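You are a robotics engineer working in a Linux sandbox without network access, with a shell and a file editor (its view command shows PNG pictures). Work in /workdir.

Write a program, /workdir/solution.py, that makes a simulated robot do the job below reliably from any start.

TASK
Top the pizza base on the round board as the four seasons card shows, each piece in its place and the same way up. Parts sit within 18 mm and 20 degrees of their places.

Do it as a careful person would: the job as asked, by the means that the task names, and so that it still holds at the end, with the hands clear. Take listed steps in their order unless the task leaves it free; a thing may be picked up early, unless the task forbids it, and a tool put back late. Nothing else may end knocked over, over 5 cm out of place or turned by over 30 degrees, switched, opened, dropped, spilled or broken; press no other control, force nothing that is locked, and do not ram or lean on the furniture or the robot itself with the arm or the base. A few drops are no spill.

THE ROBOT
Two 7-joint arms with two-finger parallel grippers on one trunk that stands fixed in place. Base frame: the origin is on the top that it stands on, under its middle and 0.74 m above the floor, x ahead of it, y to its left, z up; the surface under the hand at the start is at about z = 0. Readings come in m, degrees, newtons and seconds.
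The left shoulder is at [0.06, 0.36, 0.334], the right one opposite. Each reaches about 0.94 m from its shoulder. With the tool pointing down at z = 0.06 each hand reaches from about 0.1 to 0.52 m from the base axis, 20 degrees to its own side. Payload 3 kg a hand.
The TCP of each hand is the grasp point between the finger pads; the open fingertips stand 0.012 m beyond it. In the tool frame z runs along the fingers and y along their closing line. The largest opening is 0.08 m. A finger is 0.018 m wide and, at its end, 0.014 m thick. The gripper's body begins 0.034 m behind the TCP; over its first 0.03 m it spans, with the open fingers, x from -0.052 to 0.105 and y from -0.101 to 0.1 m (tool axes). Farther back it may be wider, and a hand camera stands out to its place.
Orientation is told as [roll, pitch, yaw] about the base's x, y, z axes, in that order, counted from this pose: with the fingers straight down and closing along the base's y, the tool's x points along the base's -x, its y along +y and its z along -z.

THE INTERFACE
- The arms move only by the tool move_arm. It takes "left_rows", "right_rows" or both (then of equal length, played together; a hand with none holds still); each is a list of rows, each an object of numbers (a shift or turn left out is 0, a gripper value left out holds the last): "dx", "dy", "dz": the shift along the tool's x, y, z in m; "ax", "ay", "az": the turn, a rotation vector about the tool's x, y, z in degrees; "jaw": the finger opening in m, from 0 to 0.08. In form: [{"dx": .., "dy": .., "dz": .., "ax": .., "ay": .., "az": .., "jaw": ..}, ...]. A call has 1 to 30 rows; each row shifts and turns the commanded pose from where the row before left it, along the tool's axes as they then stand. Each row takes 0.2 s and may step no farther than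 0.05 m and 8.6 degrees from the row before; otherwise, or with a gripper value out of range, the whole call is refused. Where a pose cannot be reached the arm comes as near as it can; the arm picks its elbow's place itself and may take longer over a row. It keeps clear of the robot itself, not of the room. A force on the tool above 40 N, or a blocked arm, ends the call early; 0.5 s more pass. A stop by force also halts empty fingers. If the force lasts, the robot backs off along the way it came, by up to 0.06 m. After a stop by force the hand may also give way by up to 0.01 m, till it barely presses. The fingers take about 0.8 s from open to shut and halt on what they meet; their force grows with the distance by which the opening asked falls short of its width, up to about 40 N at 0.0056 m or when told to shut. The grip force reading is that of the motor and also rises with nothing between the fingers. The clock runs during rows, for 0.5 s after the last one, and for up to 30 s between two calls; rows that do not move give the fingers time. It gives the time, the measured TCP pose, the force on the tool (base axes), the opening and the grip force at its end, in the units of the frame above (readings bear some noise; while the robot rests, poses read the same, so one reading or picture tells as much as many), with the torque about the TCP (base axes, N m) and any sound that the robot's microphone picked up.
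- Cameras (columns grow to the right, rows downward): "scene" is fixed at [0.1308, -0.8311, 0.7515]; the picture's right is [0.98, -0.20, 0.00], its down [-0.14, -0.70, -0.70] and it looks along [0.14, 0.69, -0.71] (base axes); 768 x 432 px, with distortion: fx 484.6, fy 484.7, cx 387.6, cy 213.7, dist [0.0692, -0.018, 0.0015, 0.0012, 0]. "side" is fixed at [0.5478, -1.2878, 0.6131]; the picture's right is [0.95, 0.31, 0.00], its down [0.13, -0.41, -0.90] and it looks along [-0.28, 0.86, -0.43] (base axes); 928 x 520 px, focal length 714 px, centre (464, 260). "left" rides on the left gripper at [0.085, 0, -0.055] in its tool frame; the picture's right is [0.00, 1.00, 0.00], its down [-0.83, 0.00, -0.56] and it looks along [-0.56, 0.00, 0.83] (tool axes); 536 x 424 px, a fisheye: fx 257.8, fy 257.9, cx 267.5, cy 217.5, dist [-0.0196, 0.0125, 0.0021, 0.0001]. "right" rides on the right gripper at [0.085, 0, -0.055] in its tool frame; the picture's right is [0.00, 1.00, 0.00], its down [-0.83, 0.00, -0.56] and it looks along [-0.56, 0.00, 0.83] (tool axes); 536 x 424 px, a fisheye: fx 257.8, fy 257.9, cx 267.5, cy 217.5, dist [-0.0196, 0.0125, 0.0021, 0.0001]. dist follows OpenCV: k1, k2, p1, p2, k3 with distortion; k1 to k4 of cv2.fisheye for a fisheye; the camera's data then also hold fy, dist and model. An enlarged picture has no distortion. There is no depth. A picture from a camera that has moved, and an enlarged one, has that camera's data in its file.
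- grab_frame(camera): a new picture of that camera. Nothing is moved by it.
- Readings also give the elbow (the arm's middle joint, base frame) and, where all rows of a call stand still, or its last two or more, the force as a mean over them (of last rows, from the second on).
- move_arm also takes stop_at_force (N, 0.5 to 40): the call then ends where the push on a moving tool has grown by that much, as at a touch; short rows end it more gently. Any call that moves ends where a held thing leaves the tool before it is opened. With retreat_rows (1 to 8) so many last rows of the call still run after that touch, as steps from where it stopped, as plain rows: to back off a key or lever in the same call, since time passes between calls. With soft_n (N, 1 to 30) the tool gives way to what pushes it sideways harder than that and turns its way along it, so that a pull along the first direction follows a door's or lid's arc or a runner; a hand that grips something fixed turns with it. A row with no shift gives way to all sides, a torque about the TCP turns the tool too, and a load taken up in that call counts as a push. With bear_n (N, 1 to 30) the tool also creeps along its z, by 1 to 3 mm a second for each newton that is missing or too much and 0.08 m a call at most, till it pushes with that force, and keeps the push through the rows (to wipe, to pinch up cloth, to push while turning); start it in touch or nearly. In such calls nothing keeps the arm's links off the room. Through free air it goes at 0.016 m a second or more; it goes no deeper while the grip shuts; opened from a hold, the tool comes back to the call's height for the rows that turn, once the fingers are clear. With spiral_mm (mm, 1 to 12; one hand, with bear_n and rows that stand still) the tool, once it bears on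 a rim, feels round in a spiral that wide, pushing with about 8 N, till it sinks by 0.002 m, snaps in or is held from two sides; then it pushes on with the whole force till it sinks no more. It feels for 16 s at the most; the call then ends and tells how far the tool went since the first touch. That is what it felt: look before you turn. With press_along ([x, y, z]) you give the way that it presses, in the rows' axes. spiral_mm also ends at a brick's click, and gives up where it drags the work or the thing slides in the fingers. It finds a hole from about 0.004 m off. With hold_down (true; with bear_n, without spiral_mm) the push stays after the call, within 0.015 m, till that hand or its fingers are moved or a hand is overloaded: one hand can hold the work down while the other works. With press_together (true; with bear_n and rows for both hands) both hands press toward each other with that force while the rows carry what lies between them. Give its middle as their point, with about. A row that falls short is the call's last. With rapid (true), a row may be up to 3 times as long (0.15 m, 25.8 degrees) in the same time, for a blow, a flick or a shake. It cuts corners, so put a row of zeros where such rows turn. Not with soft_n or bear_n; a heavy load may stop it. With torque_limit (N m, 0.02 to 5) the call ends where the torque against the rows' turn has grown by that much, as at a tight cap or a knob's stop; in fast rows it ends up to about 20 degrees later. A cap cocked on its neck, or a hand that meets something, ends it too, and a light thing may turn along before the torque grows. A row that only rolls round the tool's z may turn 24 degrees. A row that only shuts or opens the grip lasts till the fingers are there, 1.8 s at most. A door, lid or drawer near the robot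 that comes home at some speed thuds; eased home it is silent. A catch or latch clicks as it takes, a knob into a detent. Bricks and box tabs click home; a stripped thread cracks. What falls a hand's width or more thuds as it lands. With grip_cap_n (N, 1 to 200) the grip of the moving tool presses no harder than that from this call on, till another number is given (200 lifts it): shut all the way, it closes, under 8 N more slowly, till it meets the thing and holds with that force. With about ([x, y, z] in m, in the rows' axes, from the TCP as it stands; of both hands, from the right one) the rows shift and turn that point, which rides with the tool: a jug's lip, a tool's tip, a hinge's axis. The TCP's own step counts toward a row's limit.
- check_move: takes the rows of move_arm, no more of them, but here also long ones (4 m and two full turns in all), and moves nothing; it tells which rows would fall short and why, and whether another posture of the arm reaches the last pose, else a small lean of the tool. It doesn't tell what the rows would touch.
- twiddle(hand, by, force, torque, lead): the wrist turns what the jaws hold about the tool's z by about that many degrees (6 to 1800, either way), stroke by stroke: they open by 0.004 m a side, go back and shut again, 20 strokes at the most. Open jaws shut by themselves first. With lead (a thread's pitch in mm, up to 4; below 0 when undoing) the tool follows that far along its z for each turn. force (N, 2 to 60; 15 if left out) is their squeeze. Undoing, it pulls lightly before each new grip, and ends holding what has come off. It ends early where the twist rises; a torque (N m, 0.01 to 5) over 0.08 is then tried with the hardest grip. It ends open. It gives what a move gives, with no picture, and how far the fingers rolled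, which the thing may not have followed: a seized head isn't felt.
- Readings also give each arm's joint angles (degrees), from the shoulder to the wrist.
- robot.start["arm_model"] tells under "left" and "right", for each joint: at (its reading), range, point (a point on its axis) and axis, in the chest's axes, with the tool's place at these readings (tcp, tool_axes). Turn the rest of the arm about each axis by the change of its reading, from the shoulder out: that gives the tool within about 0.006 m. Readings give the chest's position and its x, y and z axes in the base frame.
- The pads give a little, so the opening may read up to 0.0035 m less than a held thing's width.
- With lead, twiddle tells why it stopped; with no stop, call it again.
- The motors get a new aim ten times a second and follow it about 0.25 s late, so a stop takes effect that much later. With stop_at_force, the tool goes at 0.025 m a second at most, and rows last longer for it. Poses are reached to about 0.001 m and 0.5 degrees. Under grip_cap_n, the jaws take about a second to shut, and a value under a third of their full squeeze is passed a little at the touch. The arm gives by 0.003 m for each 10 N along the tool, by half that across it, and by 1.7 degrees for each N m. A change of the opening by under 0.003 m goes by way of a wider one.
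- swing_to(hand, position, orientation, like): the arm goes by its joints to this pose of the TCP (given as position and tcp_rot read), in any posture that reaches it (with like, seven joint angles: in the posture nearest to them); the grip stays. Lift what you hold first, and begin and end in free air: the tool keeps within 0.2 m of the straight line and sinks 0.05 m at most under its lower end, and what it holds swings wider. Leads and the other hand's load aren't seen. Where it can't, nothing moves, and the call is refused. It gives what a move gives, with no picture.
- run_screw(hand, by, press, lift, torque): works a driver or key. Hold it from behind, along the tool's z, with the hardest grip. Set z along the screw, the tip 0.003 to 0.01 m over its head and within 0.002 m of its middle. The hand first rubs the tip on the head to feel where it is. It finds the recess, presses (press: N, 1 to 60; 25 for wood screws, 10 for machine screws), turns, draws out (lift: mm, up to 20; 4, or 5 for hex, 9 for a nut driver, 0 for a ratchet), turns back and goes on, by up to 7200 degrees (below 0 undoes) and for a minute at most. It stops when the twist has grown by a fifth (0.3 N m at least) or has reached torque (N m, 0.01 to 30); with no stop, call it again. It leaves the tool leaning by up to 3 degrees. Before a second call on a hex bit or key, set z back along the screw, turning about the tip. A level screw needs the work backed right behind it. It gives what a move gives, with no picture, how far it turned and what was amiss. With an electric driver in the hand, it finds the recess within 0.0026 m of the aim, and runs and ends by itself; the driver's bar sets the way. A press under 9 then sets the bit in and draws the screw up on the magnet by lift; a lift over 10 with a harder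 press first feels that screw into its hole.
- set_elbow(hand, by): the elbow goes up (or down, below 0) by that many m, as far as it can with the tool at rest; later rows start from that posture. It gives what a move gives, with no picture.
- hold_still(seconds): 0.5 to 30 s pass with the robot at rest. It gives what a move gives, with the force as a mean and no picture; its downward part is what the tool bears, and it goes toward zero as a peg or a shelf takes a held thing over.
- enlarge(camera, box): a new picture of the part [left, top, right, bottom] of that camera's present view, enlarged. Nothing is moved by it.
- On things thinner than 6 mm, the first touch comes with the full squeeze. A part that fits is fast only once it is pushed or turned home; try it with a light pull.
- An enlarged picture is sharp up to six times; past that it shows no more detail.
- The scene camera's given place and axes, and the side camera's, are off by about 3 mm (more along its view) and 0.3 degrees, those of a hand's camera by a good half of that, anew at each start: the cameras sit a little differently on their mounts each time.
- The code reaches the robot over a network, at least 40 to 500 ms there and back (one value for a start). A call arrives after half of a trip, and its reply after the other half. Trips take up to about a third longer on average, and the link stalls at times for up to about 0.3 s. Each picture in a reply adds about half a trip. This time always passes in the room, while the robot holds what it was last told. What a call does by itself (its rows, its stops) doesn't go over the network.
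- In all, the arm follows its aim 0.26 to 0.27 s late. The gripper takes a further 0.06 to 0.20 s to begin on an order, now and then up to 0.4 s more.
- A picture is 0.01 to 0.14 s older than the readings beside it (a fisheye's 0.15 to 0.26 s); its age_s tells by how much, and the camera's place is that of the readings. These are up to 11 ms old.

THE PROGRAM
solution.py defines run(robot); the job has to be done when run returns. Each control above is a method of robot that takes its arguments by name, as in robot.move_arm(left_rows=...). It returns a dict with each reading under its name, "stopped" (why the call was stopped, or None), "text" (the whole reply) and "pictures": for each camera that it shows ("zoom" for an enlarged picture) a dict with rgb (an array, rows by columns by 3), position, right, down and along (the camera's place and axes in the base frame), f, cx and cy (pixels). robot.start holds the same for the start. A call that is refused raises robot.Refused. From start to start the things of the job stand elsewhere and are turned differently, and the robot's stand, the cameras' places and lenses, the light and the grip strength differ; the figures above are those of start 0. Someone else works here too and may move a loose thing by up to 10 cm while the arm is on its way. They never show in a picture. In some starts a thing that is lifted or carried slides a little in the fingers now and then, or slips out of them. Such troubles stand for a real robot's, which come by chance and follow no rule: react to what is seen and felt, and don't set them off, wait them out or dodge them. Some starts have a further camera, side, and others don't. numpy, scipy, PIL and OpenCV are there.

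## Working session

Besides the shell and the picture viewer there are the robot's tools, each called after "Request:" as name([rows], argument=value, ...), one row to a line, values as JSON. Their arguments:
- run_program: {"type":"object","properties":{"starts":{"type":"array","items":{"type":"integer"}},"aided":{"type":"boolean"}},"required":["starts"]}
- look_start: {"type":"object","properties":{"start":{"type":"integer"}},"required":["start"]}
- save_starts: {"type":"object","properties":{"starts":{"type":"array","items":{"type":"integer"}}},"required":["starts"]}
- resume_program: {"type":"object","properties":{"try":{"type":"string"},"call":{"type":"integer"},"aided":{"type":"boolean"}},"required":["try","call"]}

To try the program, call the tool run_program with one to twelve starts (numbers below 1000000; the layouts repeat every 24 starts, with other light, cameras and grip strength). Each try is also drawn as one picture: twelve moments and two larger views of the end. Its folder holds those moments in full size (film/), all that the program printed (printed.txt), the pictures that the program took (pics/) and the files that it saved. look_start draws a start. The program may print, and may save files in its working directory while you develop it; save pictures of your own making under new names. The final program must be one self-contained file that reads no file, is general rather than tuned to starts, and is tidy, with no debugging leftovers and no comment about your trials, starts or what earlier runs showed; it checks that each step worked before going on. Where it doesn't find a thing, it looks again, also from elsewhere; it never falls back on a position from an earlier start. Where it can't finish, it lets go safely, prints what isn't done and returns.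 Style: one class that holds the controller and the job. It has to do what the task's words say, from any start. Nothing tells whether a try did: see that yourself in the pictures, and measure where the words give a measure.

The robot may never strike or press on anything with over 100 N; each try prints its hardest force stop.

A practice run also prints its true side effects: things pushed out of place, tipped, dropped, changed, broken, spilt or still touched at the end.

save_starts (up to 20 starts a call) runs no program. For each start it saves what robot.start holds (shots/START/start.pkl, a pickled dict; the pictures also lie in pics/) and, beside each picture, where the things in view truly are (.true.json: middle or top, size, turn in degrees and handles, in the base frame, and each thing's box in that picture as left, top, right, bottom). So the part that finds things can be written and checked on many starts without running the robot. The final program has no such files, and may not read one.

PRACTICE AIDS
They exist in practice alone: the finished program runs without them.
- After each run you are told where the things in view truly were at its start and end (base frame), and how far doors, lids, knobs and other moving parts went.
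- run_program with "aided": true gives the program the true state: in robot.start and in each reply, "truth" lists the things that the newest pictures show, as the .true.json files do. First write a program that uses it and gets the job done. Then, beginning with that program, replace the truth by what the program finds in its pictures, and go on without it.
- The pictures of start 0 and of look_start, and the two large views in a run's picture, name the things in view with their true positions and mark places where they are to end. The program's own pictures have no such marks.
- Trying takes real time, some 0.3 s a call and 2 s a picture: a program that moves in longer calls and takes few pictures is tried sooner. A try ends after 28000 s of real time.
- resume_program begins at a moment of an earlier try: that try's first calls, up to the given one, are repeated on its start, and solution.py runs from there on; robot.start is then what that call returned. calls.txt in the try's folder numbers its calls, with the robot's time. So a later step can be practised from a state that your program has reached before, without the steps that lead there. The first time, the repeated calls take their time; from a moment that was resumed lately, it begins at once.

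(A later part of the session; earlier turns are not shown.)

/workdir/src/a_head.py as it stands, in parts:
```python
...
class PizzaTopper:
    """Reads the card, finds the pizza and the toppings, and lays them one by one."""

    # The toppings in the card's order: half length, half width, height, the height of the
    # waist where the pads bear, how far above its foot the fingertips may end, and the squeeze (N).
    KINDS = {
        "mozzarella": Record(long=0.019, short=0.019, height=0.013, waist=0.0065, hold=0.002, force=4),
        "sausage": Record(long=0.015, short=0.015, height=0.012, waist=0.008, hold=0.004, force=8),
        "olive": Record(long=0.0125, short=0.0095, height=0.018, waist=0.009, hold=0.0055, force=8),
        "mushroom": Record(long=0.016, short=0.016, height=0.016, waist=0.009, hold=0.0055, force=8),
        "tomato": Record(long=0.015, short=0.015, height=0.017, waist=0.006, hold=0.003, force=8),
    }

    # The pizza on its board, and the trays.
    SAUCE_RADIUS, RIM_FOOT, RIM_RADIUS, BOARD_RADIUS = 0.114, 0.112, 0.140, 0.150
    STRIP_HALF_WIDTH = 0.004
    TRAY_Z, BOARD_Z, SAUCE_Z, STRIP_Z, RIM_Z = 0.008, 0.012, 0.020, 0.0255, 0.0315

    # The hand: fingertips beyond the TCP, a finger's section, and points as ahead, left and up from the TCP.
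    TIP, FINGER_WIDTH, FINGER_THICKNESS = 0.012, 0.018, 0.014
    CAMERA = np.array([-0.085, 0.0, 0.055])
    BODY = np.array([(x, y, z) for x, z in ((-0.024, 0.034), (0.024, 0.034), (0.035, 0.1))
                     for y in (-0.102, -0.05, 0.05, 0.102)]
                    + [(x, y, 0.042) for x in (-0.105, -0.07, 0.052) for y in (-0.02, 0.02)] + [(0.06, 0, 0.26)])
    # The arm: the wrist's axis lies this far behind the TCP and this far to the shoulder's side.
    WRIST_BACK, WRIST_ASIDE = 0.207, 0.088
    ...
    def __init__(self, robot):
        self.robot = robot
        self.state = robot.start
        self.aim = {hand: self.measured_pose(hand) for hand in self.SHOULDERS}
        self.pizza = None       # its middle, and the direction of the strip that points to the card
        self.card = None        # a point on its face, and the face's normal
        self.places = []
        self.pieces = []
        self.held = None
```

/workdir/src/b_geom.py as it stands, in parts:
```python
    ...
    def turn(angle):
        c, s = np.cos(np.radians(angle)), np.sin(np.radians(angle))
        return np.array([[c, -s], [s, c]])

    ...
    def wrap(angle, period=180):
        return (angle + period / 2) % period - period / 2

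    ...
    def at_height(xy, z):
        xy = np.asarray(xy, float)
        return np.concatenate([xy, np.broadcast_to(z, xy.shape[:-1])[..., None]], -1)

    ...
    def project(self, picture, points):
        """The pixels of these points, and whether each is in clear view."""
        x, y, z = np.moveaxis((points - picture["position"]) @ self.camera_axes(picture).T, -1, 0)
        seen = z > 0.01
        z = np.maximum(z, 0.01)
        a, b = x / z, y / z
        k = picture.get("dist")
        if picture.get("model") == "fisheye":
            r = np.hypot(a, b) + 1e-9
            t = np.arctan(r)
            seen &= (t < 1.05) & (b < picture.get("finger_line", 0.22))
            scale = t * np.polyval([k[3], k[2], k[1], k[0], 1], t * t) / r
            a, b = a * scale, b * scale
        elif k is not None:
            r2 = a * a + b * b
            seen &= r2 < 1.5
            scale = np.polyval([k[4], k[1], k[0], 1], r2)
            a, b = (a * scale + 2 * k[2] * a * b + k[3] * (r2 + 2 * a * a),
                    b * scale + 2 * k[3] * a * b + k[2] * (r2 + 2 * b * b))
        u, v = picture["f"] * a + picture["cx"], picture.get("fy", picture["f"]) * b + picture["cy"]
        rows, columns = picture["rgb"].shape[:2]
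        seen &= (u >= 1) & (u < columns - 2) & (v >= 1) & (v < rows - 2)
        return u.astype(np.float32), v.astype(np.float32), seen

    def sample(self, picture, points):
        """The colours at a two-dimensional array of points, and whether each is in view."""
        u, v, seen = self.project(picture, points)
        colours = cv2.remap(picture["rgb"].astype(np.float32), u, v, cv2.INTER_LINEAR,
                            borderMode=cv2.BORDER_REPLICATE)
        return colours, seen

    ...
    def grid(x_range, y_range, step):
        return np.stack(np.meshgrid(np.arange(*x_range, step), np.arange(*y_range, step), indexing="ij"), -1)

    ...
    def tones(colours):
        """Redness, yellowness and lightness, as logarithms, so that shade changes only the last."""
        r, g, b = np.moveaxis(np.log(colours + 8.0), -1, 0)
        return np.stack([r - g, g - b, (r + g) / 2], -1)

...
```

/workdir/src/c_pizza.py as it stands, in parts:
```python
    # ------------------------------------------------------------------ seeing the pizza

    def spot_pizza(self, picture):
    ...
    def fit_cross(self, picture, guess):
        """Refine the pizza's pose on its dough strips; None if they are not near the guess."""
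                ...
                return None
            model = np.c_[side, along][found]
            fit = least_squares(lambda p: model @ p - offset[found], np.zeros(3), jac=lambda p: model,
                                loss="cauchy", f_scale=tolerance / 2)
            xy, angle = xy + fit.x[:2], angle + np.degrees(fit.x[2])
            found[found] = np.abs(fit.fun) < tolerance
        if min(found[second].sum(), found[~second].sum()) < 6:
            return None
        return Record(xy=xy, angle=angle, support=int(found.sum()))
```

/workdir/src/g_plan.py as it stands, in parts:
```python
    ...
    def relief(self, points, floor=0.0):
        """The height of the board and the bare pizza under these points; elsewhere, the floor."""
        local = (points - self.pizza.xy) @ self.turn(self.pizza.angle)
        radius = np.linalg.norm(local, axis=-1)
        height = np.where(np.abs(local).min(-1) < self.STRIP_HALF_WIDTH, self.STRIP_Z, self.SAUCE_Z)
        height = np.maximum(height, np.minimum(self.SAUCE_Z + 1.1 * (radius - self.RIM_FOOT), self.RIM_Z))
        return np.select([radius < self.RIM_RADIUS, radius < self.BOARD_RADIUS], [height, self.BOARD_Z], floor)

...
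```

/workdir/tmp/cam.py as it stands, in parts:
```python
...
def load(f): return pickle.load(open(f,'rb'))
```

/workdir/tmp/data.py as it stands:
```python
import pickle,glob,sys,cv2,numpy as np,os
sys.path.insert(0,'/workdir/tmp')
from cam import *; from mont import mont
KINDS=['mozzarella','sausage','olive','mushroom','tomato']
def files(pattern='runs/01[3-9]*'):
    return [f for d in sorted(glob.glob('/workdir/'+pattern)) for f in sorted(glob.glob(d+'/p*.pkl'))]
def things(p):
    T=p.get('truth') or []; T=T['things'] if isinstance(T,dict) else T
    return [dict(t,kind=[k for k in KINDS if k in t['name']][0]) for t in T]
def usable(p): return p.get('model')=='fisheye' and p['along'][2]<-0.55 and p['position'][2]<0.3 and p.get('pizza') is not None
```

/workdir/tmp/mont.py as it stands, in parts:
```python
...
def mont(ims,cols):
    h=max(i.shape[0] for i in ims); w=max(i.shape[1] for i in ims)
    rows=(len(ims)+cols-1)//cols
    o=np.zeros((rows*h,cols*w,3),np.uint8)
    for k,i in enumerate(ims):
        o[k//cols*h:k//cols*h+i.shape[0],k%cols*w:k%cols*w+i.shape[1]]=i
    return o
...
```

View /workdir/tmp/a.png

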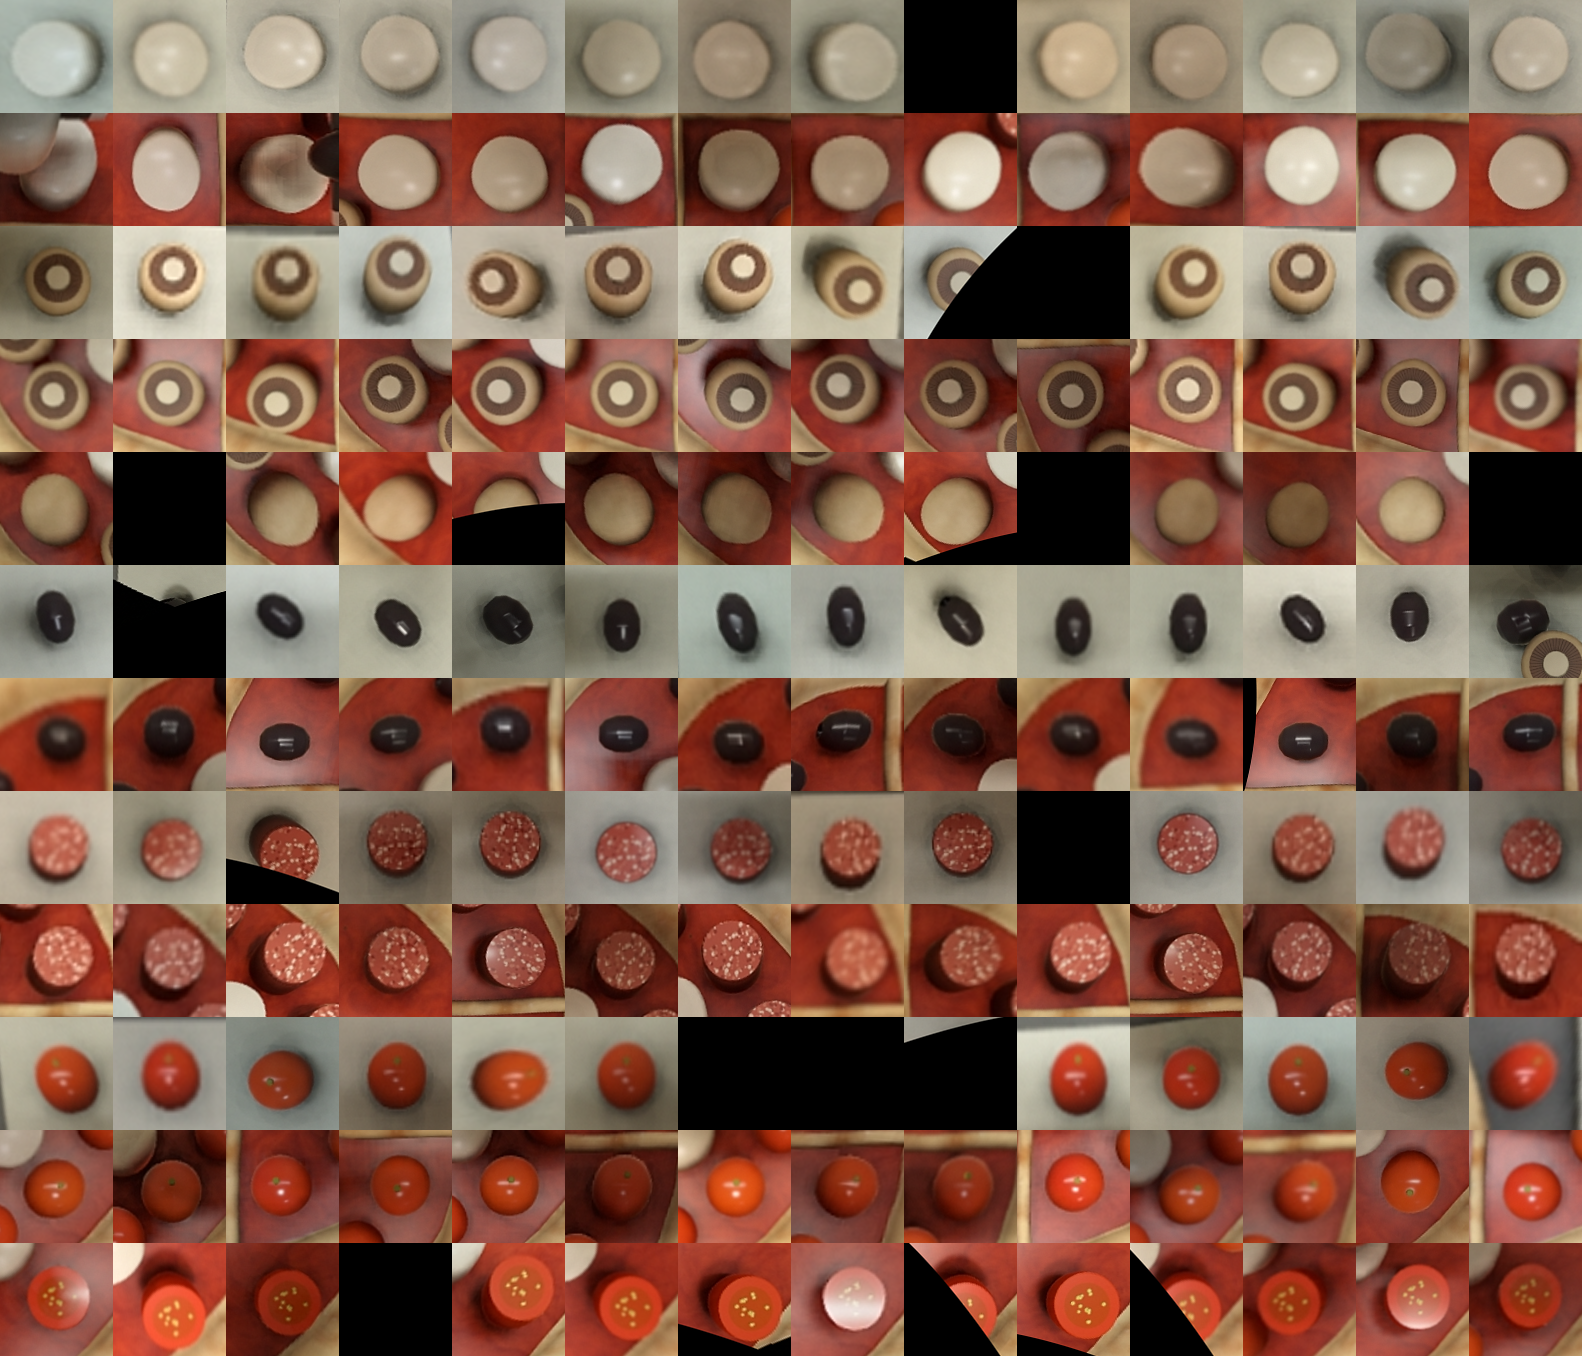

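```bash
cd /workdir && cat > tmp/det0.py <<'E'
import sys; sys.path.insert(0,'/workdir/tmp')
from data import *
import importlib,time
src=''.join(open('/workdir/src/'+f).read() for f in sorted(os.listdir('/workdir/src')) if f[0] in 'abcdefgh')
ns={}; exec(compile(src,'src','exec'),ns); PT=ns['PizzaTopper']; Record=ns['Record']
def make(p):
    o=PT.__new__(PT); o.pizza=Record(xy=p['pizza'][0],angle=p['pizza'][1]); o.card=p.get('card') and Record(point=p['card'][0],normal=p['card'][1]); o.pieces=[]; o.held=None
    return o
E
python - <<'E'
import sys; sys.path.insert(0,'tmp')
from det0 import *
# tones of the pieces' tops, and of the dough, per run and camera
rows=[]
for f in files():
    p=load(f)
    if not usable(p): continue
    o=make(p)
    ang=np.radians(np.arange(0,360,4)); rim=o.pizza.xy+0.126*np.c_[np.cos(ang),np.sin(ang)]
    c,seen=o.sample(p,o.at_height(rim,0.031)[None])
    dough=np.median(o.tones(c)[seen],0) if seen.sum()>10 else np.full(3,np.nan)
    for t in things(p):
        c=np.array(t['centre']); d=c-p['position']
        if t['foot_top_z'][0]>0.03 or np.hypot(*d[:2])>-d[2]*0.9: continue
        g=o.grid((-0.02,0.0201),(-0.02,0.0201),0.001); r=np.linalg.norm(g,axis=-1)
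        col,seen=o.sample(p,o.at_height(g+c[:2],c[2]+0.004))
        if not seen.all(): continue
        T=o.tones(col); R=0.006 if t['kind']=='olive' else 0.011
        rows.append((t['kind']+('F' if t['tilt']>90 and t['kind'] in('tomato','mushroom') else ''),t['foot_top_z'][0]>0.015,*np.median(T[r<R],0),*dough))
for k in sorted({r[:2] for r in rows}):
    A=np.array([r[2:] for r in rows if r[:2]==k]); A=A[~np.isnan(A[:,3])]
    q=lambda a:' '.join('%5.2f'%x for x in np.percentile(a,[0.5,5,50,95,99.5]))
    print('%-10s %d %4d'%(*k,len(A)),'| red',q(A[:,0]-A[:,3]),'| yel',q(A[:,1]-A[:,4]),'| lig',q(A[:,2]-A[:,5]))
    print('%-17s'%'  raw','| red',q(A[:,0]),'| yel',q(A[:,1]),'| lig',q(A[:,2]))
A=np.array([r[5:] for r in rows]); A=A[~np.isnan(A[:,0])]; print([q(A[:,i]) for i in range(3)])
E
```

```text
mozzarella 0  108 | red -0.89 -0.80 -0.09 -0.06 -0.05 | yel -0.28 -0.23 -0.17 -0.13 -0.10 | lig -0.31 -0.18  0.00  0.47  0.57
  raw             | red -0.03 -0.02  0.05  0.13  0.15 | yel  0.04  0.06  0.12  0.20  0.23 | lig  4.90  4.96  5.21  5.36  5.46
mozzarella 1  749 | red -0.14 -0.12 -0.09 -0.04  0.00 | yel -0.26 -0.24 -0.20 -0.14 -0.08 | lig -0.51 -0.30  0.01  0.15  0.20
  raw             | red -0.03  0.01  0.06  0.13  0.17 | yel  0.03  0.05  0.11  0.21  0.27 | lig  4.76  4.94  5.26  5.44  5.53
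mushroom   0  133 | red -0.70 -0.61  0.07  0.15  0.17 | yel -0.18 -0.12 -0.04  0.01  0.02 | lig -1.04 -0.90 -0.61 -0.04  0.13
  raw             | red  0.12  0.15  0.24  0.31  0.35 | yel  0.14  0.17  0.22  0.30  0.34 | lig  4.14  4.33  4.65  4.96  5.09
mushroom   1  246 | red  0.02  0.03  0.11  0.17  0.21 | yel -0.15 -0.13 -0.08 -0.03 -0.01 | lig -1.04 -0.92 -0.64 -0.39 -0.27
  raw             | red  0.10  0.13  0.26  0.34  0.38 | yel  0.13  0.15  0.23  0.33  0.35 | lig  4.18  4.29  4.61  4.89  5.01
mushroomF  1    8 | red -0.00 -0.00  0.02  0.04  0.05 | yel -0.06 -0.06 -0.03  0.02  0.03 | lig -0.30 -0.28 -0.14 -0.01  0.00
  raw             | red  0.12  0.13  0.17  0.26  0.28 | yel  0.25  0.26  0.29  0.40  0.43 | lig  4.68  4.76  5.12  5.24  5.24
olive      0   66 | red -0.77 -0.75  0.02  0.07  0.08 | yel -0.39 -0.36 -0.26 -0.21 -0.19 | lig -1.62 -1.57 -1.37 -0.78 -0.74
  raw             | red  0.06  0.08  0.15  0.21  0.23 | yel -0.06 -0.05  0.01  0.07  0.10 | lig  3.66  3.72  3.91  4.09  4.19
olive      1  198 | red -0.04 -0.02  0.05  0.12  0.36 | yel -0.33 -0.33 -0.29 -0.23 -0.18 | lig -1.65 -1.59 -1.35 -1.09 -0.92
  raw             | red  0.05  0.09  0.19  0.29  0.47 | yel -0.06 -0.04  0.03  0.10  0.17 | lig  3.52  3.65  3.88  4.19  4.43
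sausage    0   94 | red -0.38 -0.22  0.40  0.56  0.59 | yel -0.24 -0.16 -0.07 -0.03 -0.02 | lig -0.85 -0.78 -0.42  0.03  0.46
  raw             | red  0.21  0.45  0.63  0.77  0.81 | yel  0.02  0.12  0.21  0.32  0.34 | lig  4.34  4.43  4.70  5.05  5.26
sausage    1  250 | red  0.24  0.34  0.43  0.50  0.53 | yel -0.22 -0.18 -0.12 -0.09 -0.07 | lig -0.72 -0.61 -0.36 -0.23 -0.15
  raw             | red  0.42  0.46  0.58  0.69  0.73 | yel  0.07  0.12  0.19  0.29  0.32 | lig  4.41  4.56  4.86  5.10  5.16
tomato     0  144 | red -0.09  0.05  0.79  0.95  0.99 | yel  0.09  0.15  0.33  0.45  0.49 | lig -0.87 -0.81 -0.57 -0.03  0.15
  raw             | red  0.76  0.84  0.98  1.14  1.19 | yel  0.34  0.42  0.62  0.78  0.80 | lig  4.38  4.41  4.60  4.88  5.00
tomato     1  216 | red  0.74  0.76  0.81  1.00  1.01 | yel  0.18  0.25  0.42  0.58  0.62 | lig -0.92 -0.80 -0.54 -0.39 -0.34
  raw             | red  0.83  0.87  0.99  1.17  1.21 | yel  0.48  0.53  0.73  0.93  0.99 | lig  4.25  4.42  4.70  4.91  4.97
tomatoF    1   10 | red  0.05  0.27  0.74  0.90  0.92 | yel -0.21 -0.07  0.33  0.60  0.64 | lig -0.81 -0.78 -0.50 -0.10  0.08
  raw             | red  0.17  0.41  0.90  1.06  1.08 | yel  0.09  0.24  0.65  0.94  0.98 | lig  4.35  4.42  4.78  5.23  5.36
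[' 0.05  0.08  0.15  0.46  0.96', ' 0.19  0.24  0.31  0.39  0.42', ' 4.57  4.96  5.25  5.40  5.45']
```

```bash
cd /workdir && cat > src/e_pieces.py <<'E'
    # ------------------------------------------------------------------ seeing the pieces

    def find_rounds(self, picture):
        """Points behind which the picture shows a closed outline of about a topping's size."""
        x, y, reach = picture["position"]
        ground = self.at_height(self.grid((x - reach, x + reach), (y - reach, y + reach), 0.001), 0.022)
        colours, seen = self.sample(picture, ground)
        tones = cv2.GaussianBlur(self.tones(colours), (0, 0), 1.0)
        slopes = np.stack([cv2.Sobel(tones, -1, *order, scale=1 / 8) for order in ((0, 1), (1, 0))], -1)
        radii, angles = range(10, 21, 2), range(0, 180, 15)
        rings = np.zeros((len(radii), *seen.shape), np.float32)
        for angle in angles:
            axes = np.float32(self.turn(angle))
            across, along = np.moveaxis(np.linalg.norm(slopes @ axes, axis=2), -1, 0)
            edge = cv2.dilate((across - 0.5 * along) * seen, np.ones((4, 4), np.uint8))
            edge = np.log(np.clip(edge, 0.004, 0.05) / 0.004)
            for ring, radius in zip(rings, radii):
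                shift = np.rint(radius * axes[:, 0]).astype(int)
                ring += np.roll(edge, shift, (0, 1)) + np.roll(edge, -shift, (0, 1))
        score = cv2.GaussianBlur(rings.max(0) / (2 * len(angles)), (0, 0), 1.0)
        peaks = (score == cv2.dilate(score, np.ones((17, 17), np.uint8))) & (score > 0.9) & seen
        return ground[peaks], score[peaks]
E
python - <<'E'
import sys; sys.path.insert(0,'tmp')
from det0 import *
res={}; nf=[]; t0=time.time(); n=0
for f in files()[::3]:
    p=load(f)
    if not usable(p): continue
    o=make(p); n+=1
    P,S=o.find_rounds(p); used=np.zeros(len(P),bool)
    for t in things(p):
        c=np.array(t['centre']); d=c-p['position']
        ring=c+np.c_[0.021*np.cos(np.arange(12)*np.pi/6),0.021*np.sin(np.arange(12)*np.pi/6),np.zeros(12)]
        q=p['position']+d*(0.022-p['position'][2])/d[2]
        D=np.linalg.norm(P-q,axis=1) if len(P) else np.array([1.])
        if len(P): used|=D<0.012
        if t['foot_top_z'][0]>0.03 or np.hypot(*d[:2])>-d[2]*0.9 or not o.project(p,ring)[2].all(): continue
        res.setdefault((t['kind'],t['foot_top_z'][0]>0.015),[]).append((S[D.argmin()] if D.min()<0.008 else 0,D.min()*1000,f))
    nf+=list(S[~used])
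print(n,(time.time()-t0)/n)
for k in sorted(res):
    A=np.array([r[:2] for r in res[k]]); print(k,len(A),np.percentile(A[:,0],[0,2,10,50]).round(2),np.percentile(A[:,1],[50,90,98,100]).round(1),[r[2][14:] for r in res[k] if r[0]==0][:4])
print(len(nf)/n,np.percentile(nf,[50,90,99]))
E
```

```text
222 0.12701817675753757
('mozzarella', False) 54 [2.27 2.37 2.4  2.52] [1.9 3.6 5.2 5.8] []
('mozzarella', True) 159 [2.53 2.53 2.53 2.53] [2.5 4.6 6.7 7.9] []
('mushroom', False) 99 [2.53 2.53 2.53 2.53] [0.8 3.2 4.8 7.1] []
('mushroom', True) 56 [2.53 2.53 2.53 2.53] [0.5 1.7 2.6 2.9] []
('olive', False) 68 [2.52 2.52 2.53 2.53] [2.  3.7 5.  5.4] []
('olive', True) 37 [2.53 2.53 2.53 2.53] [2.3 4.5 5.4 6.1] []
('sausage', False) 48 [2.53 2.53 2.53 2.53] [1.9 2.9 3.8 4.1] []
('sausage', True) 50 [0.   0.   2.53 2.53] [ 4.3  6.8  9.7 10.7] ['014_start33/p055.pkl', '014_start33/p055.pkl', '014_start33/p055.pkl']
('tomato', False) 81 [2.53 2.53 2.53 2.53] [2.3 3.8 4.4 4.5] []
('tomato', True) 64 [2.53 2.53 2.53 2.53] [2.1 3.9 4.4 5. ] []
51.04504504504504 [1.74121898 2.19437602 2.52257777]
```

```bash
cd /workdir && cat > tmp/t3.py <<'E'
import sys; sys.path.insert(0,'/workdir/tmp')
from det0 import *
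res={}; nf=[]; t0=time.time(); n=0
for f in files()[::3]:
    p=load(f)
    if not usable(p): continue
    o=make(p); n+=1
    P,S=o.find_rounds(p); used=np.zeros(len(P),bool)
    for t in things(p):
        c=np.array(t['centre']); d=c-p['position']
        ring=c+np.c_[0.021*np.cos(np.arange(12)*np.pi/6),0.021*np.sin(np.arange(12)*np.pi/6),np.zeros(12)]
        q=p['position']+d*(0.022-p['position'][2])/d[2]
        D=np.linalg.norm(P-q,axis=1) if len(P) else np.array([1.])
        if len(P): used|=D<0.012
        if t['foot_top_z'][0]>0.03 or np.hypot(*d[:2])>-d[2]*0.9 or not o.project(p,ring)[2].all(): continue
        res.setdefault((t['kind'],t['foot_top_z'][0]>0.015),[]).append((S[D.argmin()] if D.min()<0.008 else 0,D.min()*1000,f))
    nf+=list(S[~used])
print(n,(time.time()-t0)/n)
for k in sorted(res):
    A=np.array([r[:2] for r in res[k]]); print(k,len(A),np.percentile(A[:,0],[0,2,10,50]).round(2),np.percentile(A[:,1],[50,90,98,100]).round(1),[r[2][14:] for r in res[k] if r[0]==0][:4])
print(len(nf)/n,np.percentile(nf,[50,90,99]))
E
sed -i 's/np.clip(edge, 0.004, 0.05) \/ 0.004/np.clip(edge, 0.015, 0.4) \/ 0.015/; s/np.ones((4, 4), np.uint8))$/np.ones((3, 3), np.uint8))/; s/score > 0.9/score > 0.5/' src/e_pieces.py; python tmp/t3.py
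```

```text
222 0.1390195333205902
('mozzarella', False) 54 [1.18 1.34 1.42 1.59] [2.  3.7 4.5 4.9] []
('mozzarella', True) 159 [2.38 2.5  2.71 2.9 ] [2.5 4.5 6.  6.5] []
('mushroom', False) 99 [0.   0.   2.09 2.41] [4.5 8.  8.5 9.8] ['014_start28/p009.pkl', '014_start28/p036.pkl', '014_start28/p039.pkl', '015_start28/p009.pkl']
('mushroom', True) 56 [2.01 2.05 2.21 2.74] [2.6 4.9 5.7 5.7] []
('olive', False) 68 [2.61 2.63 2.67 2.91] [1.9 3.3 4.9 5.7] []
('olive', True) 37 [2.35 2.36 2.39 2.59] [3.3 4.3 5.4 5.7] []
('sausage', False) 48 [2.   2.16 2.29 2.42] [2.  3.1 4.  4.6] []
('sausage', True) 50 [0.   0.   2.42 2.78] [ 4.4  6.7  9.1 11. ] ['014_start33/p055.pkl', '014_start33/p055.pkl', '014_start33/p055.pkl']
('tomato', False) 81 [2.71 2.79 2.81 2.87] [3.  4.3 4.9 6. ] []
('tomato', True) 64 [1.99 2.01 2.16 2.68] [2.9 4.6 5.3 7. ] []
49.9954954954955 [0.99788946 1.55960042 2.29650324]
```

```bash
cd /workdir && python - <<'E'
import sys; sys.path.insert(0,'tmp')
from det0 import *
ims=[]
import itertools
fs=[f for d in sorted(glob.glob('runs/01[3-7]*')) for f in (d+'/p004.pkl',d+'/p005.pkl')]
for f in fs[:24]:
    p=load(f); o=make(p); s=1 if f.endswith('4.pkl') else -1
    g=o.grid((0.1,0.58),(o.pizza.xy[1]+s*0.26-0.15,o.pizza.xy[1]+s*0.26+0.15),0.0015)[::-1,::-1]
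    c,seen=o.sample(p,o.at_height(g,0.008))
    ims.append((c*(0.5+0.5*seen[...,None])).astype(np.uint8)[...,::-1])
cv2.imwrite('tmp/a.png',mont(ims,8))
E
```

```text
(no output)
```

View /workdir/tmp/a.png

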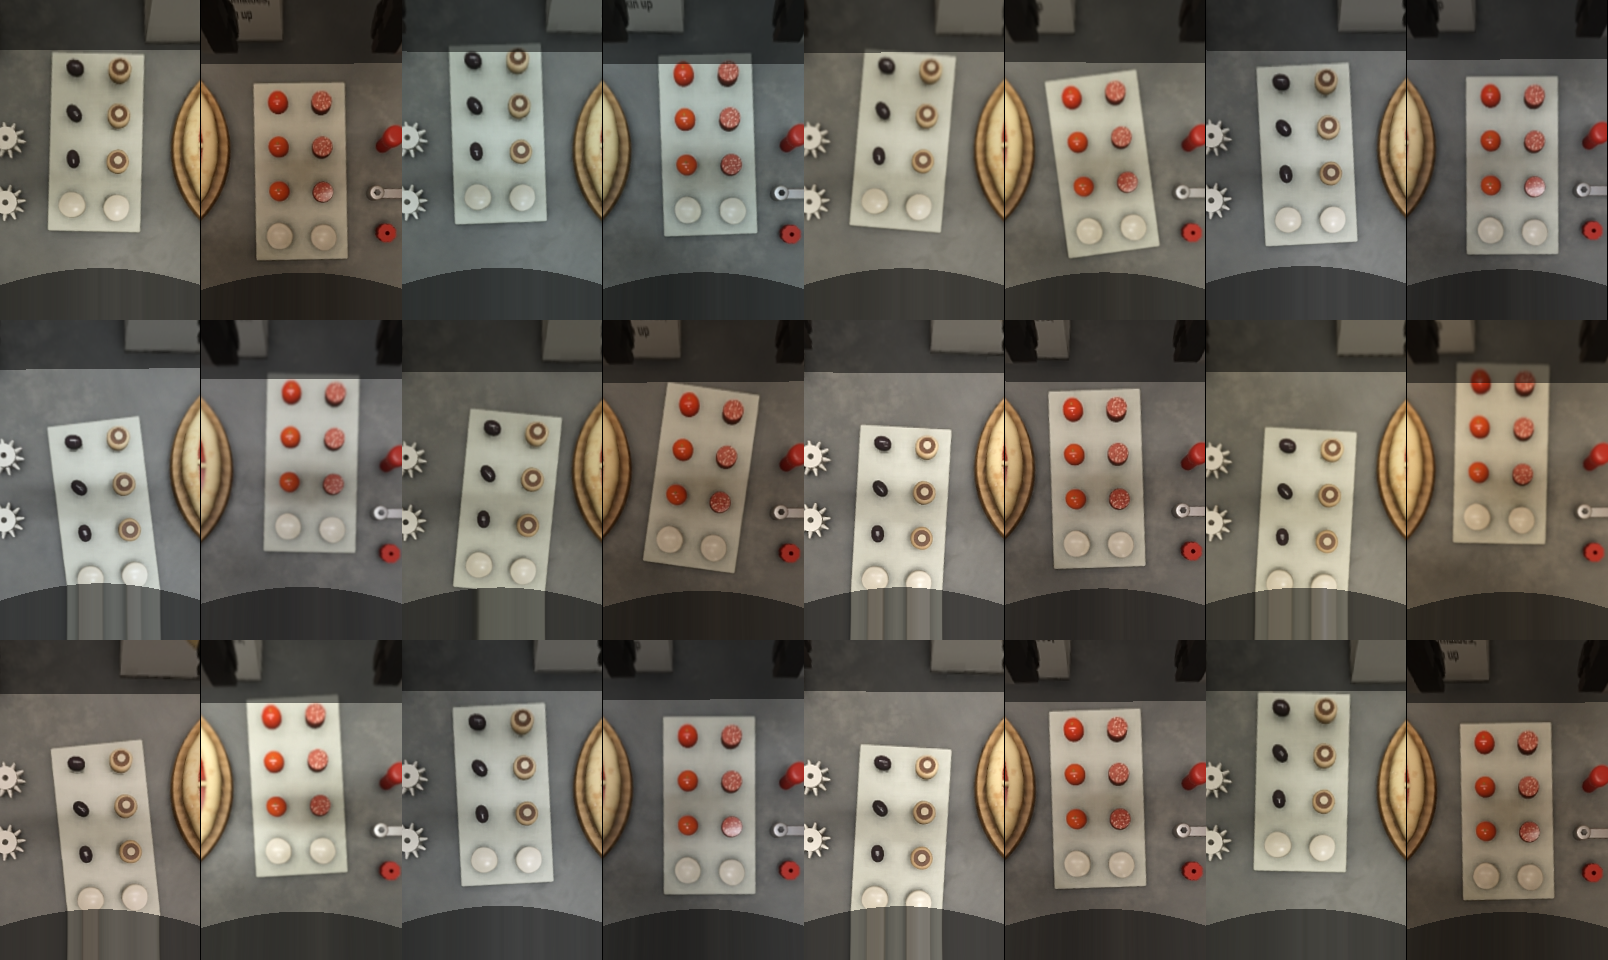

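```bash
cd /workdir && mkdir -p tmp/old && cp src/*.py tmp/old/ && python - <<'E'
import re
s=open('src/a_head.py').read()
a=s.index("    # The toppings in the card's order"); b=s.index("    # The pizza on its board")
s=s[:a]+'''    # The toppings in the card's order. Sizes: half length, half width and height; the outline is
    # that of an ellipsoid with its middle at `waist` and the half height `bulge`. Grip: how far above
    # its foot the fingertips may end, and how far the fingers may shut, since the cheese is soft.
    KINDS = {
        "mozzarella": Record(long=0.0185, short=0.0185, height=0.013, waist=0.0065, bulge=0.009,
                             hold=0.002, shut=0.0315),
        "sausage": Record(long=0.015, short=0.015, height=0.012, waist=0.012, bulge=0.0, hold=0.004, shut=0.0),
        "olive": Record(long=0.0125, short=0.0095, height=0.018, waist=0.009, bulge=0.009, hold=0.0055, shut=0.0),
        "mushroom": Record(long=0.016, short=0.016, height=0.016, waist=0.009, bulge=0.011, hold=0.0055, shut=0.0),
        "tomato": Record(long=0.015, short=0.015, height=0.017, waist=0.006, bulge=0.011, hold=0.003, shut=0.0),
    }
    SQUEEZE = 7     # newtons

'''+s[b:]
s=s.replace("    STRIP_HALF_WIDTH = 0.004\n","    STRIP_HALF_WIDTH = 0.004\n    TRAY_HALF_SIZE = (0.134, 0.068)\n")
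s=s.replace("""        self.places = []
        self.pieces = []
        self.held = None
""","""        self.trays = {}         # by the hand on whose side each lies
        self.places = []
        self.pieces = []
        self.grips = []         # where and how the fingers have been already
        self.held = None
""")
open('src/a_head.py','w').write(s)

s=open('src/b_geom.py').read()
s=s.replace('''            seen &= (t < 1.05) & (b < picture.get("finger_line", 0.22))
''','''            between = picture.get("between_fingers", 0.0)
            seen &= (t < 1.05) & (b < np.where(np.abs(a) < between, 0.5, 0.22 if between else 0.1))
''')
open('src/b_geom.py','w').write(s)

s=open('src/c_pizza.py').read()
s=s.replace("return Record(xy=xy, angle=angle, support=int(found.sum()))","""dough = self.tones(colours)[np.arange(len(along)), flank + ridge.argmax(1)]
        return Record(xy=xy, angle=angle, support=int(found.sum()), dough=np.median(dough[found], axis=0))""")
s=s.replace("seeing the pizza\n","seeing the pizza and the trays\n")
s+='''    def spot_tray(self, picture):
        """Search a picture for a rectangle of a tray's size that is lighter than what is round it."""
        step = 0.002
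        ground = picture["position"][:2] + self.grid((-0.1, 0.36), (-0.2, 0.2), step)
        colours, seen = self.sample(picture, self.at_height(ground, self.TRAY_Z))
        lightness = self.tones(colours)[..., 2]
        inflow = -sum(np.gradient(np.clip(np.gradient(lightness, axis=k), -0.12, 0.12) * seen, axis=k) for k in (0, 1))
        around = self.grid((-0.152, 0.153), (-0.152, 0.153), step)
        tray = Record(support=0.0)
        for angle in range(-44, 45, 2):
            inside = np.float32((np.abs(around @ self.turn(angle)) < self.TRAY_HALF_SIZE).all(-1))
            fit = cv2.filter2D(np.float32(inflow), -1, inside, borderType=cv2.BORDER_CONSTANT)
            if fit.max() > tray.support:
                tray = Record(xy=ground[np.unravel_index(fit.argmax(), fit.shape)], angle=angle, support=fit.max())
        return tray if tray.support > 20 else None

'''
open('src/c_pizza.py','w').write(s)
E
cat > tmp/t4.py <<'E'
import sys; sys.path.insert(0,'/workdir/tmp')
from det0 import *
for d in sorted(glob.glob('/workdir/runs/01[3-7]*')):
  for k in (4,5,1):
    p=load(d+'/p00%d.pkl'%k); p['between_fingers']=0.3; o=make(p); t0=time.time(); t=o.spot_tray(p)
    P=np.array([x['centre'][:2] for x in things(p) if (x['centre'][1]>-0.2)==(k==4)])
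    w,v=np.linalg.eigh(np.cov(P.T)); 
    print(k,t and ((t.xy-P.mean(0))*1000).round(),t and t.angle,round(o.wrap(np.degrees(np.arctan2(v[1,1],v[0,1]))),1),t and round(t.support),'%.2f'%(time.time()-t0),end=' | ')
  print()
E
python tmp/t4.py
```

```text
4 [-3. -1.] -2 -0.6 42 0.14 | 5 [-2. -0.] 0 1.8 38 0.13 | 1 None None 1.8 None 0.14 | 
4 [-2.  0.] 2 2.8 43 0.14 | 5 [-3.  2.] 2 2.7 37 0.13 | 1 None None 2.7 None 0.14 | 
4 [-2.  1.] -4 -4.1 40 0.13 | 5 [-2. -0.] 8 8.5 47 0.13 | 1 None None 8.5 None 0.13 | 
4 [1. 0.] 2 3.5 40 0.13 | 5 [2. 1.] 0 0.9 48 0.13 | 1 None None 0.9 None 0.13 | 
4 [3. 0.] 8 7.6 32 0.13 | 5 [-4. -3.] -2 -0.6 44 0.13 | 1 None None -0.6 None 0.13 | 
4 [-2. -1.] -6 -4.6 38 0.14 | 5 [-2. -0.] -8 -6.8 42 0.14 | 1 None None -6.8 None 0.14 | 
4 [-0. -0.] -4 -2.4 35 0.14 | 5 [-1. -1.] 2 2.3 44 0.13 | 1 None None 2.3 None 0.13 | 
4 [-4. -0.] -4 -2.8 32 0.13 | 5 [-1. -1.] -2 -1.3 41 0.13 | 1 None None -1.3 None 0.13 | 
4 [-2.  1.] 6 6.4 37 0.13 | 5 [-0. -1.] 4 3.5 43 0.13 | 1 None None 3.5 None 0.14 | 
4 [1. 1.] 2 3.5 41 0.14 | 5 [2. 0.] 0 0.9 48 0.14 | 1 None None 0.9 None 0.15 | 
4 [-0.  0.] -4 -2.4 34 0.14 | 5 [ 0. -2.] 2 2.3 44 0.13 | 1 None None 2.3 None 0.13 | 
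4 [-2. -1.] -2 -0.6 42 0.13 | 5 [-2. -0.] 0 1.8 38 0.13 | 1 None None 1.8 None 0.13 | 
4 [-2.  2.] -2 -0.4 28 0.13 | 5 [-3. -0.] -8 -8.1 45 0.13 | 1 None None -8.1 None 0.13 | 
```

```bash
cd /workdir && cat > src/e_pieces.py <<'E'
    # ------------------------------------------------------------------ seeing the pieces

    def find_rounds(self, picture):
        """Points behind which the picture shows a closed outline of about a topping's size."""
        x, y, reach = picture["position"] + (0, 0, 0.02)
        ground = self.at_height(self.grid((x - reach, x + reach), (y - reach, y + reach), 0.001), 0.022)
        colours, seen = self.sample(picture, ground)
        tones = cv2.GaussianBlur(self.tones(colours), (0, 0), 1.0)
        slopes = np.stack([cv2.Sobel(tones, -1, *order, scale=1 / 8) for order in ((0, 1), (1, 0))], -1)
        radii, angles = range(10, 21, 2), range(0, 180, 15)
        rings = np.zeros((len(radii), *seen.shape), np.float32)
        for angle in angles:
            axes = np.float32(self.turn(angle))
            across, along = np.moveaxis(np.linalg.norm(slopes @ axes, axis=2), -1, 0)
            edge = cv2.dilate((across - 0.5 * along) * seen, np.ones((3, 3), np.uint8))
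            edge = np.log(np.clip(edge, 0.015, 0.4) / 0.015)
            for ring, radius in zip(rings, radii):
                shift = np.rint(radius * axes[:, 0]).astype(int)
                ring += np.roll(edge, shift, (0, 1)) + np.roll(edge, -shift, (0, 1))
        score = cv2.GaussianBlur(rings.max(0) / (2 * len(angles)), (0, 0), 1.0)
        return ground[(score == cv2.dilate(score, np.ones((17, 17), np.uint8))) & (score > 0.8) & seen]

    def fit_outline(self, picture, point, kind):
        """Slide a topping's outline over the picture near a point, to where it lies on the best edges."""
        shape, camera = self.KINDS[kind], picture["position"]
        slope = (point - camera)[:2] / (camera[2] - point[2])
        floor = self.floor_under(point[:2])
        piece = Record(kind=kind, xy=camera[:2] + slope * (camera[2] - floor - shape.waist), angle=0.0, floor=floor)
        normals = np.array([self.turn(angle)[:, 0] for angle in range(0, 360, 12)])
        for reach, turns in ((0.0075, np.arange(0, 180, 30)), (0.0025, np.arange(-24, 25, 4))):
            middles = piece.xy + self.grid((-reach, reach * 1.1), (-reach, reach * 1.1), reach / 5).reshape(-1, 2)
            piece.sharpness = -1.0
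            for angle in piece.angle + turns if shape.long > shape.short else [0.0]:
                axes = self.turn(angle) * (shape.long, shape.short)
                outline = normals @ (axes @ axes.T + shape.bulge ** 2 * np.outer(slope, slope))
                outline /= np.sqrt((outline * normals).sum(1, keepdims=True))
                (inner, _), (outer, seen) = (
                    self.sample(picture, self.at_height(middles[:, None] + outline + offset * normals, floor + shape.waist))
                    for offset in (-0.0013, 0.0013))
                contrast = np.linalg.norm(self.tones(inner) - self.tones(outer), axis=-1)
                sharpness = np.log(np.maximum(contrast, 0.03) / 0.03).mean(1)
                best = sharpness.argmax()
                if sharpness[best] > piece.sharpness:
                    piece.xy, piece.angle, piece.sharpness = middles[best], self.wrap(angle), sharpness[best]
                    piece.whole = seen[best].all()
                    piece.contrast = contrast[best]
        return piece
E
cat > tmp/t5.py <<'E'
import sys; sys.path.insert(0,'/workdir/tmp')
from det0 import *
PT.floor_under=lambda s,xy: float(s.relief(np.array(xy),0.008))
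res={}; rng=np.random.default_rng(0)
for f in files('runs/01[3-5]*')[::2]:
    p=load(f)
    if not usable(p): continue
    o=make(p); p['between_fingers']=0.15
    for t in things(p):
        c=np.array(t['centre']); d=c-p['position']
        if t['foot_top_z'][0]>0.03 or np.hypot(*d[:2])>-d[2]*1.0 or t['tilt']>5 or t['foot_top_z'][0]<0.006: continue
        q=p['position']+d*(0.022-p['position'][2])/d[2]+np.r_[rng.uniform(-.003,.003,2),0]
        pc=o.fit_outline(p,q,t['kind'])
        if not pc.whole: continue
        slope=d[:2]/-d[2]
        res.setdefault((t['kind'],t['foot_top_z'][0]>0.015),[]).append((*(pc.xy-c[:2])*1000,*slope,o.wrap(pc.angle-t['yaw']),pc.sharpness,p['position'][2],np.percentile(pc.contrast,20)))
for k in sorted(res):
    A=np.array(res[k]); e=np.linalg.norm(A[:,:2],axis=1)
    dz=(A[:,:2]*A[:,2:4]).sum()/(A[:,2:4]**2).sum()
    print('%-10s %d %4d'%(*k,len(A)),'err',np.percentile(e,[50,90,99,100]).round(1),'dz %.1f'%dz,'sharp',np.percentile(A[:,5],[0,1,10,50]).round(2),'c20',np.percentile(A[:,7],[0,1,10,50]).round(2), np.percentile(np.abs(A[:,4]),[50,90,99,100]).round(1) if k[0]=='olive' else '')
E
python tmp/t5.py
```

```text
mozzarella 0   63 err [2.  3.6 5.1 5.5] dz 3.3 sharp [1.67 1.78 1.92 2.1 ] c20 [0.09 0.1  0.12 0.18] 
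mozzarella 1  420 err [ 2.8  4.9  7.1 13.4] dz 4.0 sharp [2.46 2.61 2.87 3.13] c20 [0.08 0.19 0.3  0.44] 
mushroom   0   92 err [2.3 3.9 4.5 4.6] dz -1.1 sharp [2.   2.03 2.14 2.39] c20 [0.16 0.16 0.18 0.23] 
mushroom   1  136 err [1.9 3.7 5.3 6. ] dz 1.0 sharp [2.49 2.56 2.83 3.17] c20 [0.23 0.25 0.34 0.58] 
olive      0   59 err [1.8 2.6 3.8 4.2] dz -0.0 sharp [3.33 3.4  3.5  3.64] c20 [0.74 0.78 0.89 1.03] [2.  2.  4.3 6. ]
olive      1  103 err [1.9 3.8 4.6 4.7] dz 0.2 sharp [2.78 2.85 3.04 3.22] c20 [0.42 0.44 0.53 0.66] [ 3.  7. 13. 15.]
sausage    0   54 err [2.4 5.1 6.6 7.9] dz -4.6 sharp [2.46 2.51 2.61 2.91] c20 [0.26 0.27 0.3  0.42] 
sausage    1  136 err [ 1.8  3.2  4.5 10.3] dz -0.2 sharp [2.44 2.67 3.03 3.25] c20 [0.14 0.26 0.42 0.59] 
tomato     0  102 err [2.1 4.1 5.3 5.4] dz -2.5 sharp [2.92 2.96 3.12 3.31] c20 [0.45 0.46 0.59 0.72] 
tomato     1  113 err [2.  3.5 4.6 4.7] dz -0.2 sharp [2.54 2.54 2.72 3.19] c20 [0.27 0.27 0.33 0.56] 
```

```bash
cd /workdir && ls src && sed -n 14,66p src/a_head.py && python - <<'E'
import sys; sys.path.insert(0,'tmp')
from det0 import *
sup=[]
for f in files('runs/01[3-5]*'):
    p=load(f)
    if not usable(p) or p['position'][2]>0.14 or np.linalg.norm(p['position'][:2]-p['pizza'][0])>0.16: continue
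    o=make(p); p['between_fingers']=0
    r=o.fit_cross(p,o.pizza); sup.append(r.support if r else 0)
print(len(sup),np.percentile(sup,[0,1,5,10,25,50]))
E
```

```text
a_head.py
b_geom.py
c_pizza.py
d_card.py
e_pieces.py
f_motion.py
g_plan.py
h_job.py
class PizzaTopper:
    """Reads the card, finds the pizza and the toppings, and lays them one by one."""

    # The toppings in the card's order. Sizes: half length, half width and height; the outline is
    # that of an ellipsoid with its middle at `waist` and the half height `bulge`. Grip: how far above
    # its foot the fingertips may end, and how far the fingers may shut, since the cheese is soft.
    KINDS = {
        "mozzarella": Record(long=0.0185, short=0.0185, height=0.013, waist=0.0065, bulge=0.009,
                             hold=0.002, shut=0.0315),
        "sausage": Record(long=0.015, short=0.015, height=0.012, waist=0.012, bulge=0.0, hold=0.004, shut=0.0),
        "olive": Record(long=0.0125, short=0.0095, height=0.018, waist=0.009, bulge=0.009, hold=0.0055, shut=0.0),
        "mushroom": Record(long=0.016, short=0.016, height=0.016, waist=0.009, bulge=0.011, hold=0.0055, shut=0.0),
        "tomato": Record(long=0.015, short=0.015, height=0.017, waist=0.006, bulge=0.011, hold=0.003, shut=0.0),
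    }
    SQUEEZE = 7     # newtons

    # The pizza on its board, and the trays.
    SAUCE_RADIUS, RIM_FOOT, RIM_RADIUS, BOARD_RADIUS = 0.114, 0.112, 0.140, 0.150
    STRIP_HALF_WIDTH = 0.004
    TRAY_HALF_SIZE = (0.134, 0.068)
    TRAY_Z, BOARD_Z, SAUCE_Z, STRIP_Z, RIM_Z = 0.008, 0.012, 0.020, 0.0255, 0.0315

    # The hand: fingertips beyond the TCP, a finger's section, and points as ahead, left and up from the TCP.
    TIP, FINGER_WIDTH, FINGER_THICKNESS = 0.012, 0.018, 0.014
    CAMERA = np.array([-0.085, 0.0, 0.055])
    BODY = np.array([(x, y, z) for x, z in ((-0.024, 0.034), (0.024, 0.034), (0.035, 0.1))
                     for y in (-0.102, -0.05, 0.05, 0.102)]
                    + [(x, y, 0.042) for x in (-0.105, -0.07, 0.052) for y in (-0.02, 0.02)] + [(0.06, 0, 0.26)])
    # The arm: the wrist's axis lies this far behind the TCP and this far to the shoulder's side.
    WRIST_BACK, WRIST_ASIDE = 0.207, 0.088
    FOLDED, STRETCHED = 0.222, 0.69       # the comfortable range from shoulder to wrist
    SHOULDERS = {"left": np.array([0.06, 0.36, 0.334]), "right": np.array([0.06, -0.36, 0.334])}
    # The robot's own uprights, the two arm bases and the stand between them: x, y, radius.
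    UPRIGHTS = np.array([(0.06, 0.36, 0.075), (0.06, -0.36, 0.075), (0.03, 0.0, 0.06)])

    CARRY_Z, CLOSE_LOOK_Z, WIDE_LOOK_Z, PARK_Z = 0.072, 0.11, 0.20, 0.27
    GOOD_SHIFT, GOOD_TURN = 0.009, 12     # a piece that lies worse than this is laid again
    TRIES_PER_PLACE = 6

    class Setback(Exception):
        """A step did not work; the job can go on after a new look."""

    def __init__(self, robot):
        self.robot = robot
        self.state = robot.start
        self.aim = {hand: self.measured_pose(hand) for hand in self.SHOULDERS}
        self.pizza = None       # its middle, and the direction of the strip that points to the card
        self.card = None        # a point on its face, and the face's normal
        self.trays = {}         # by the hand on whose side each lies
        self.places = []
        self.pieces = []
        self.grips = []         # where and how the fingers have been already
        self.held = None
97 [ 0.  0.  0. 29. 33. 46.]
```

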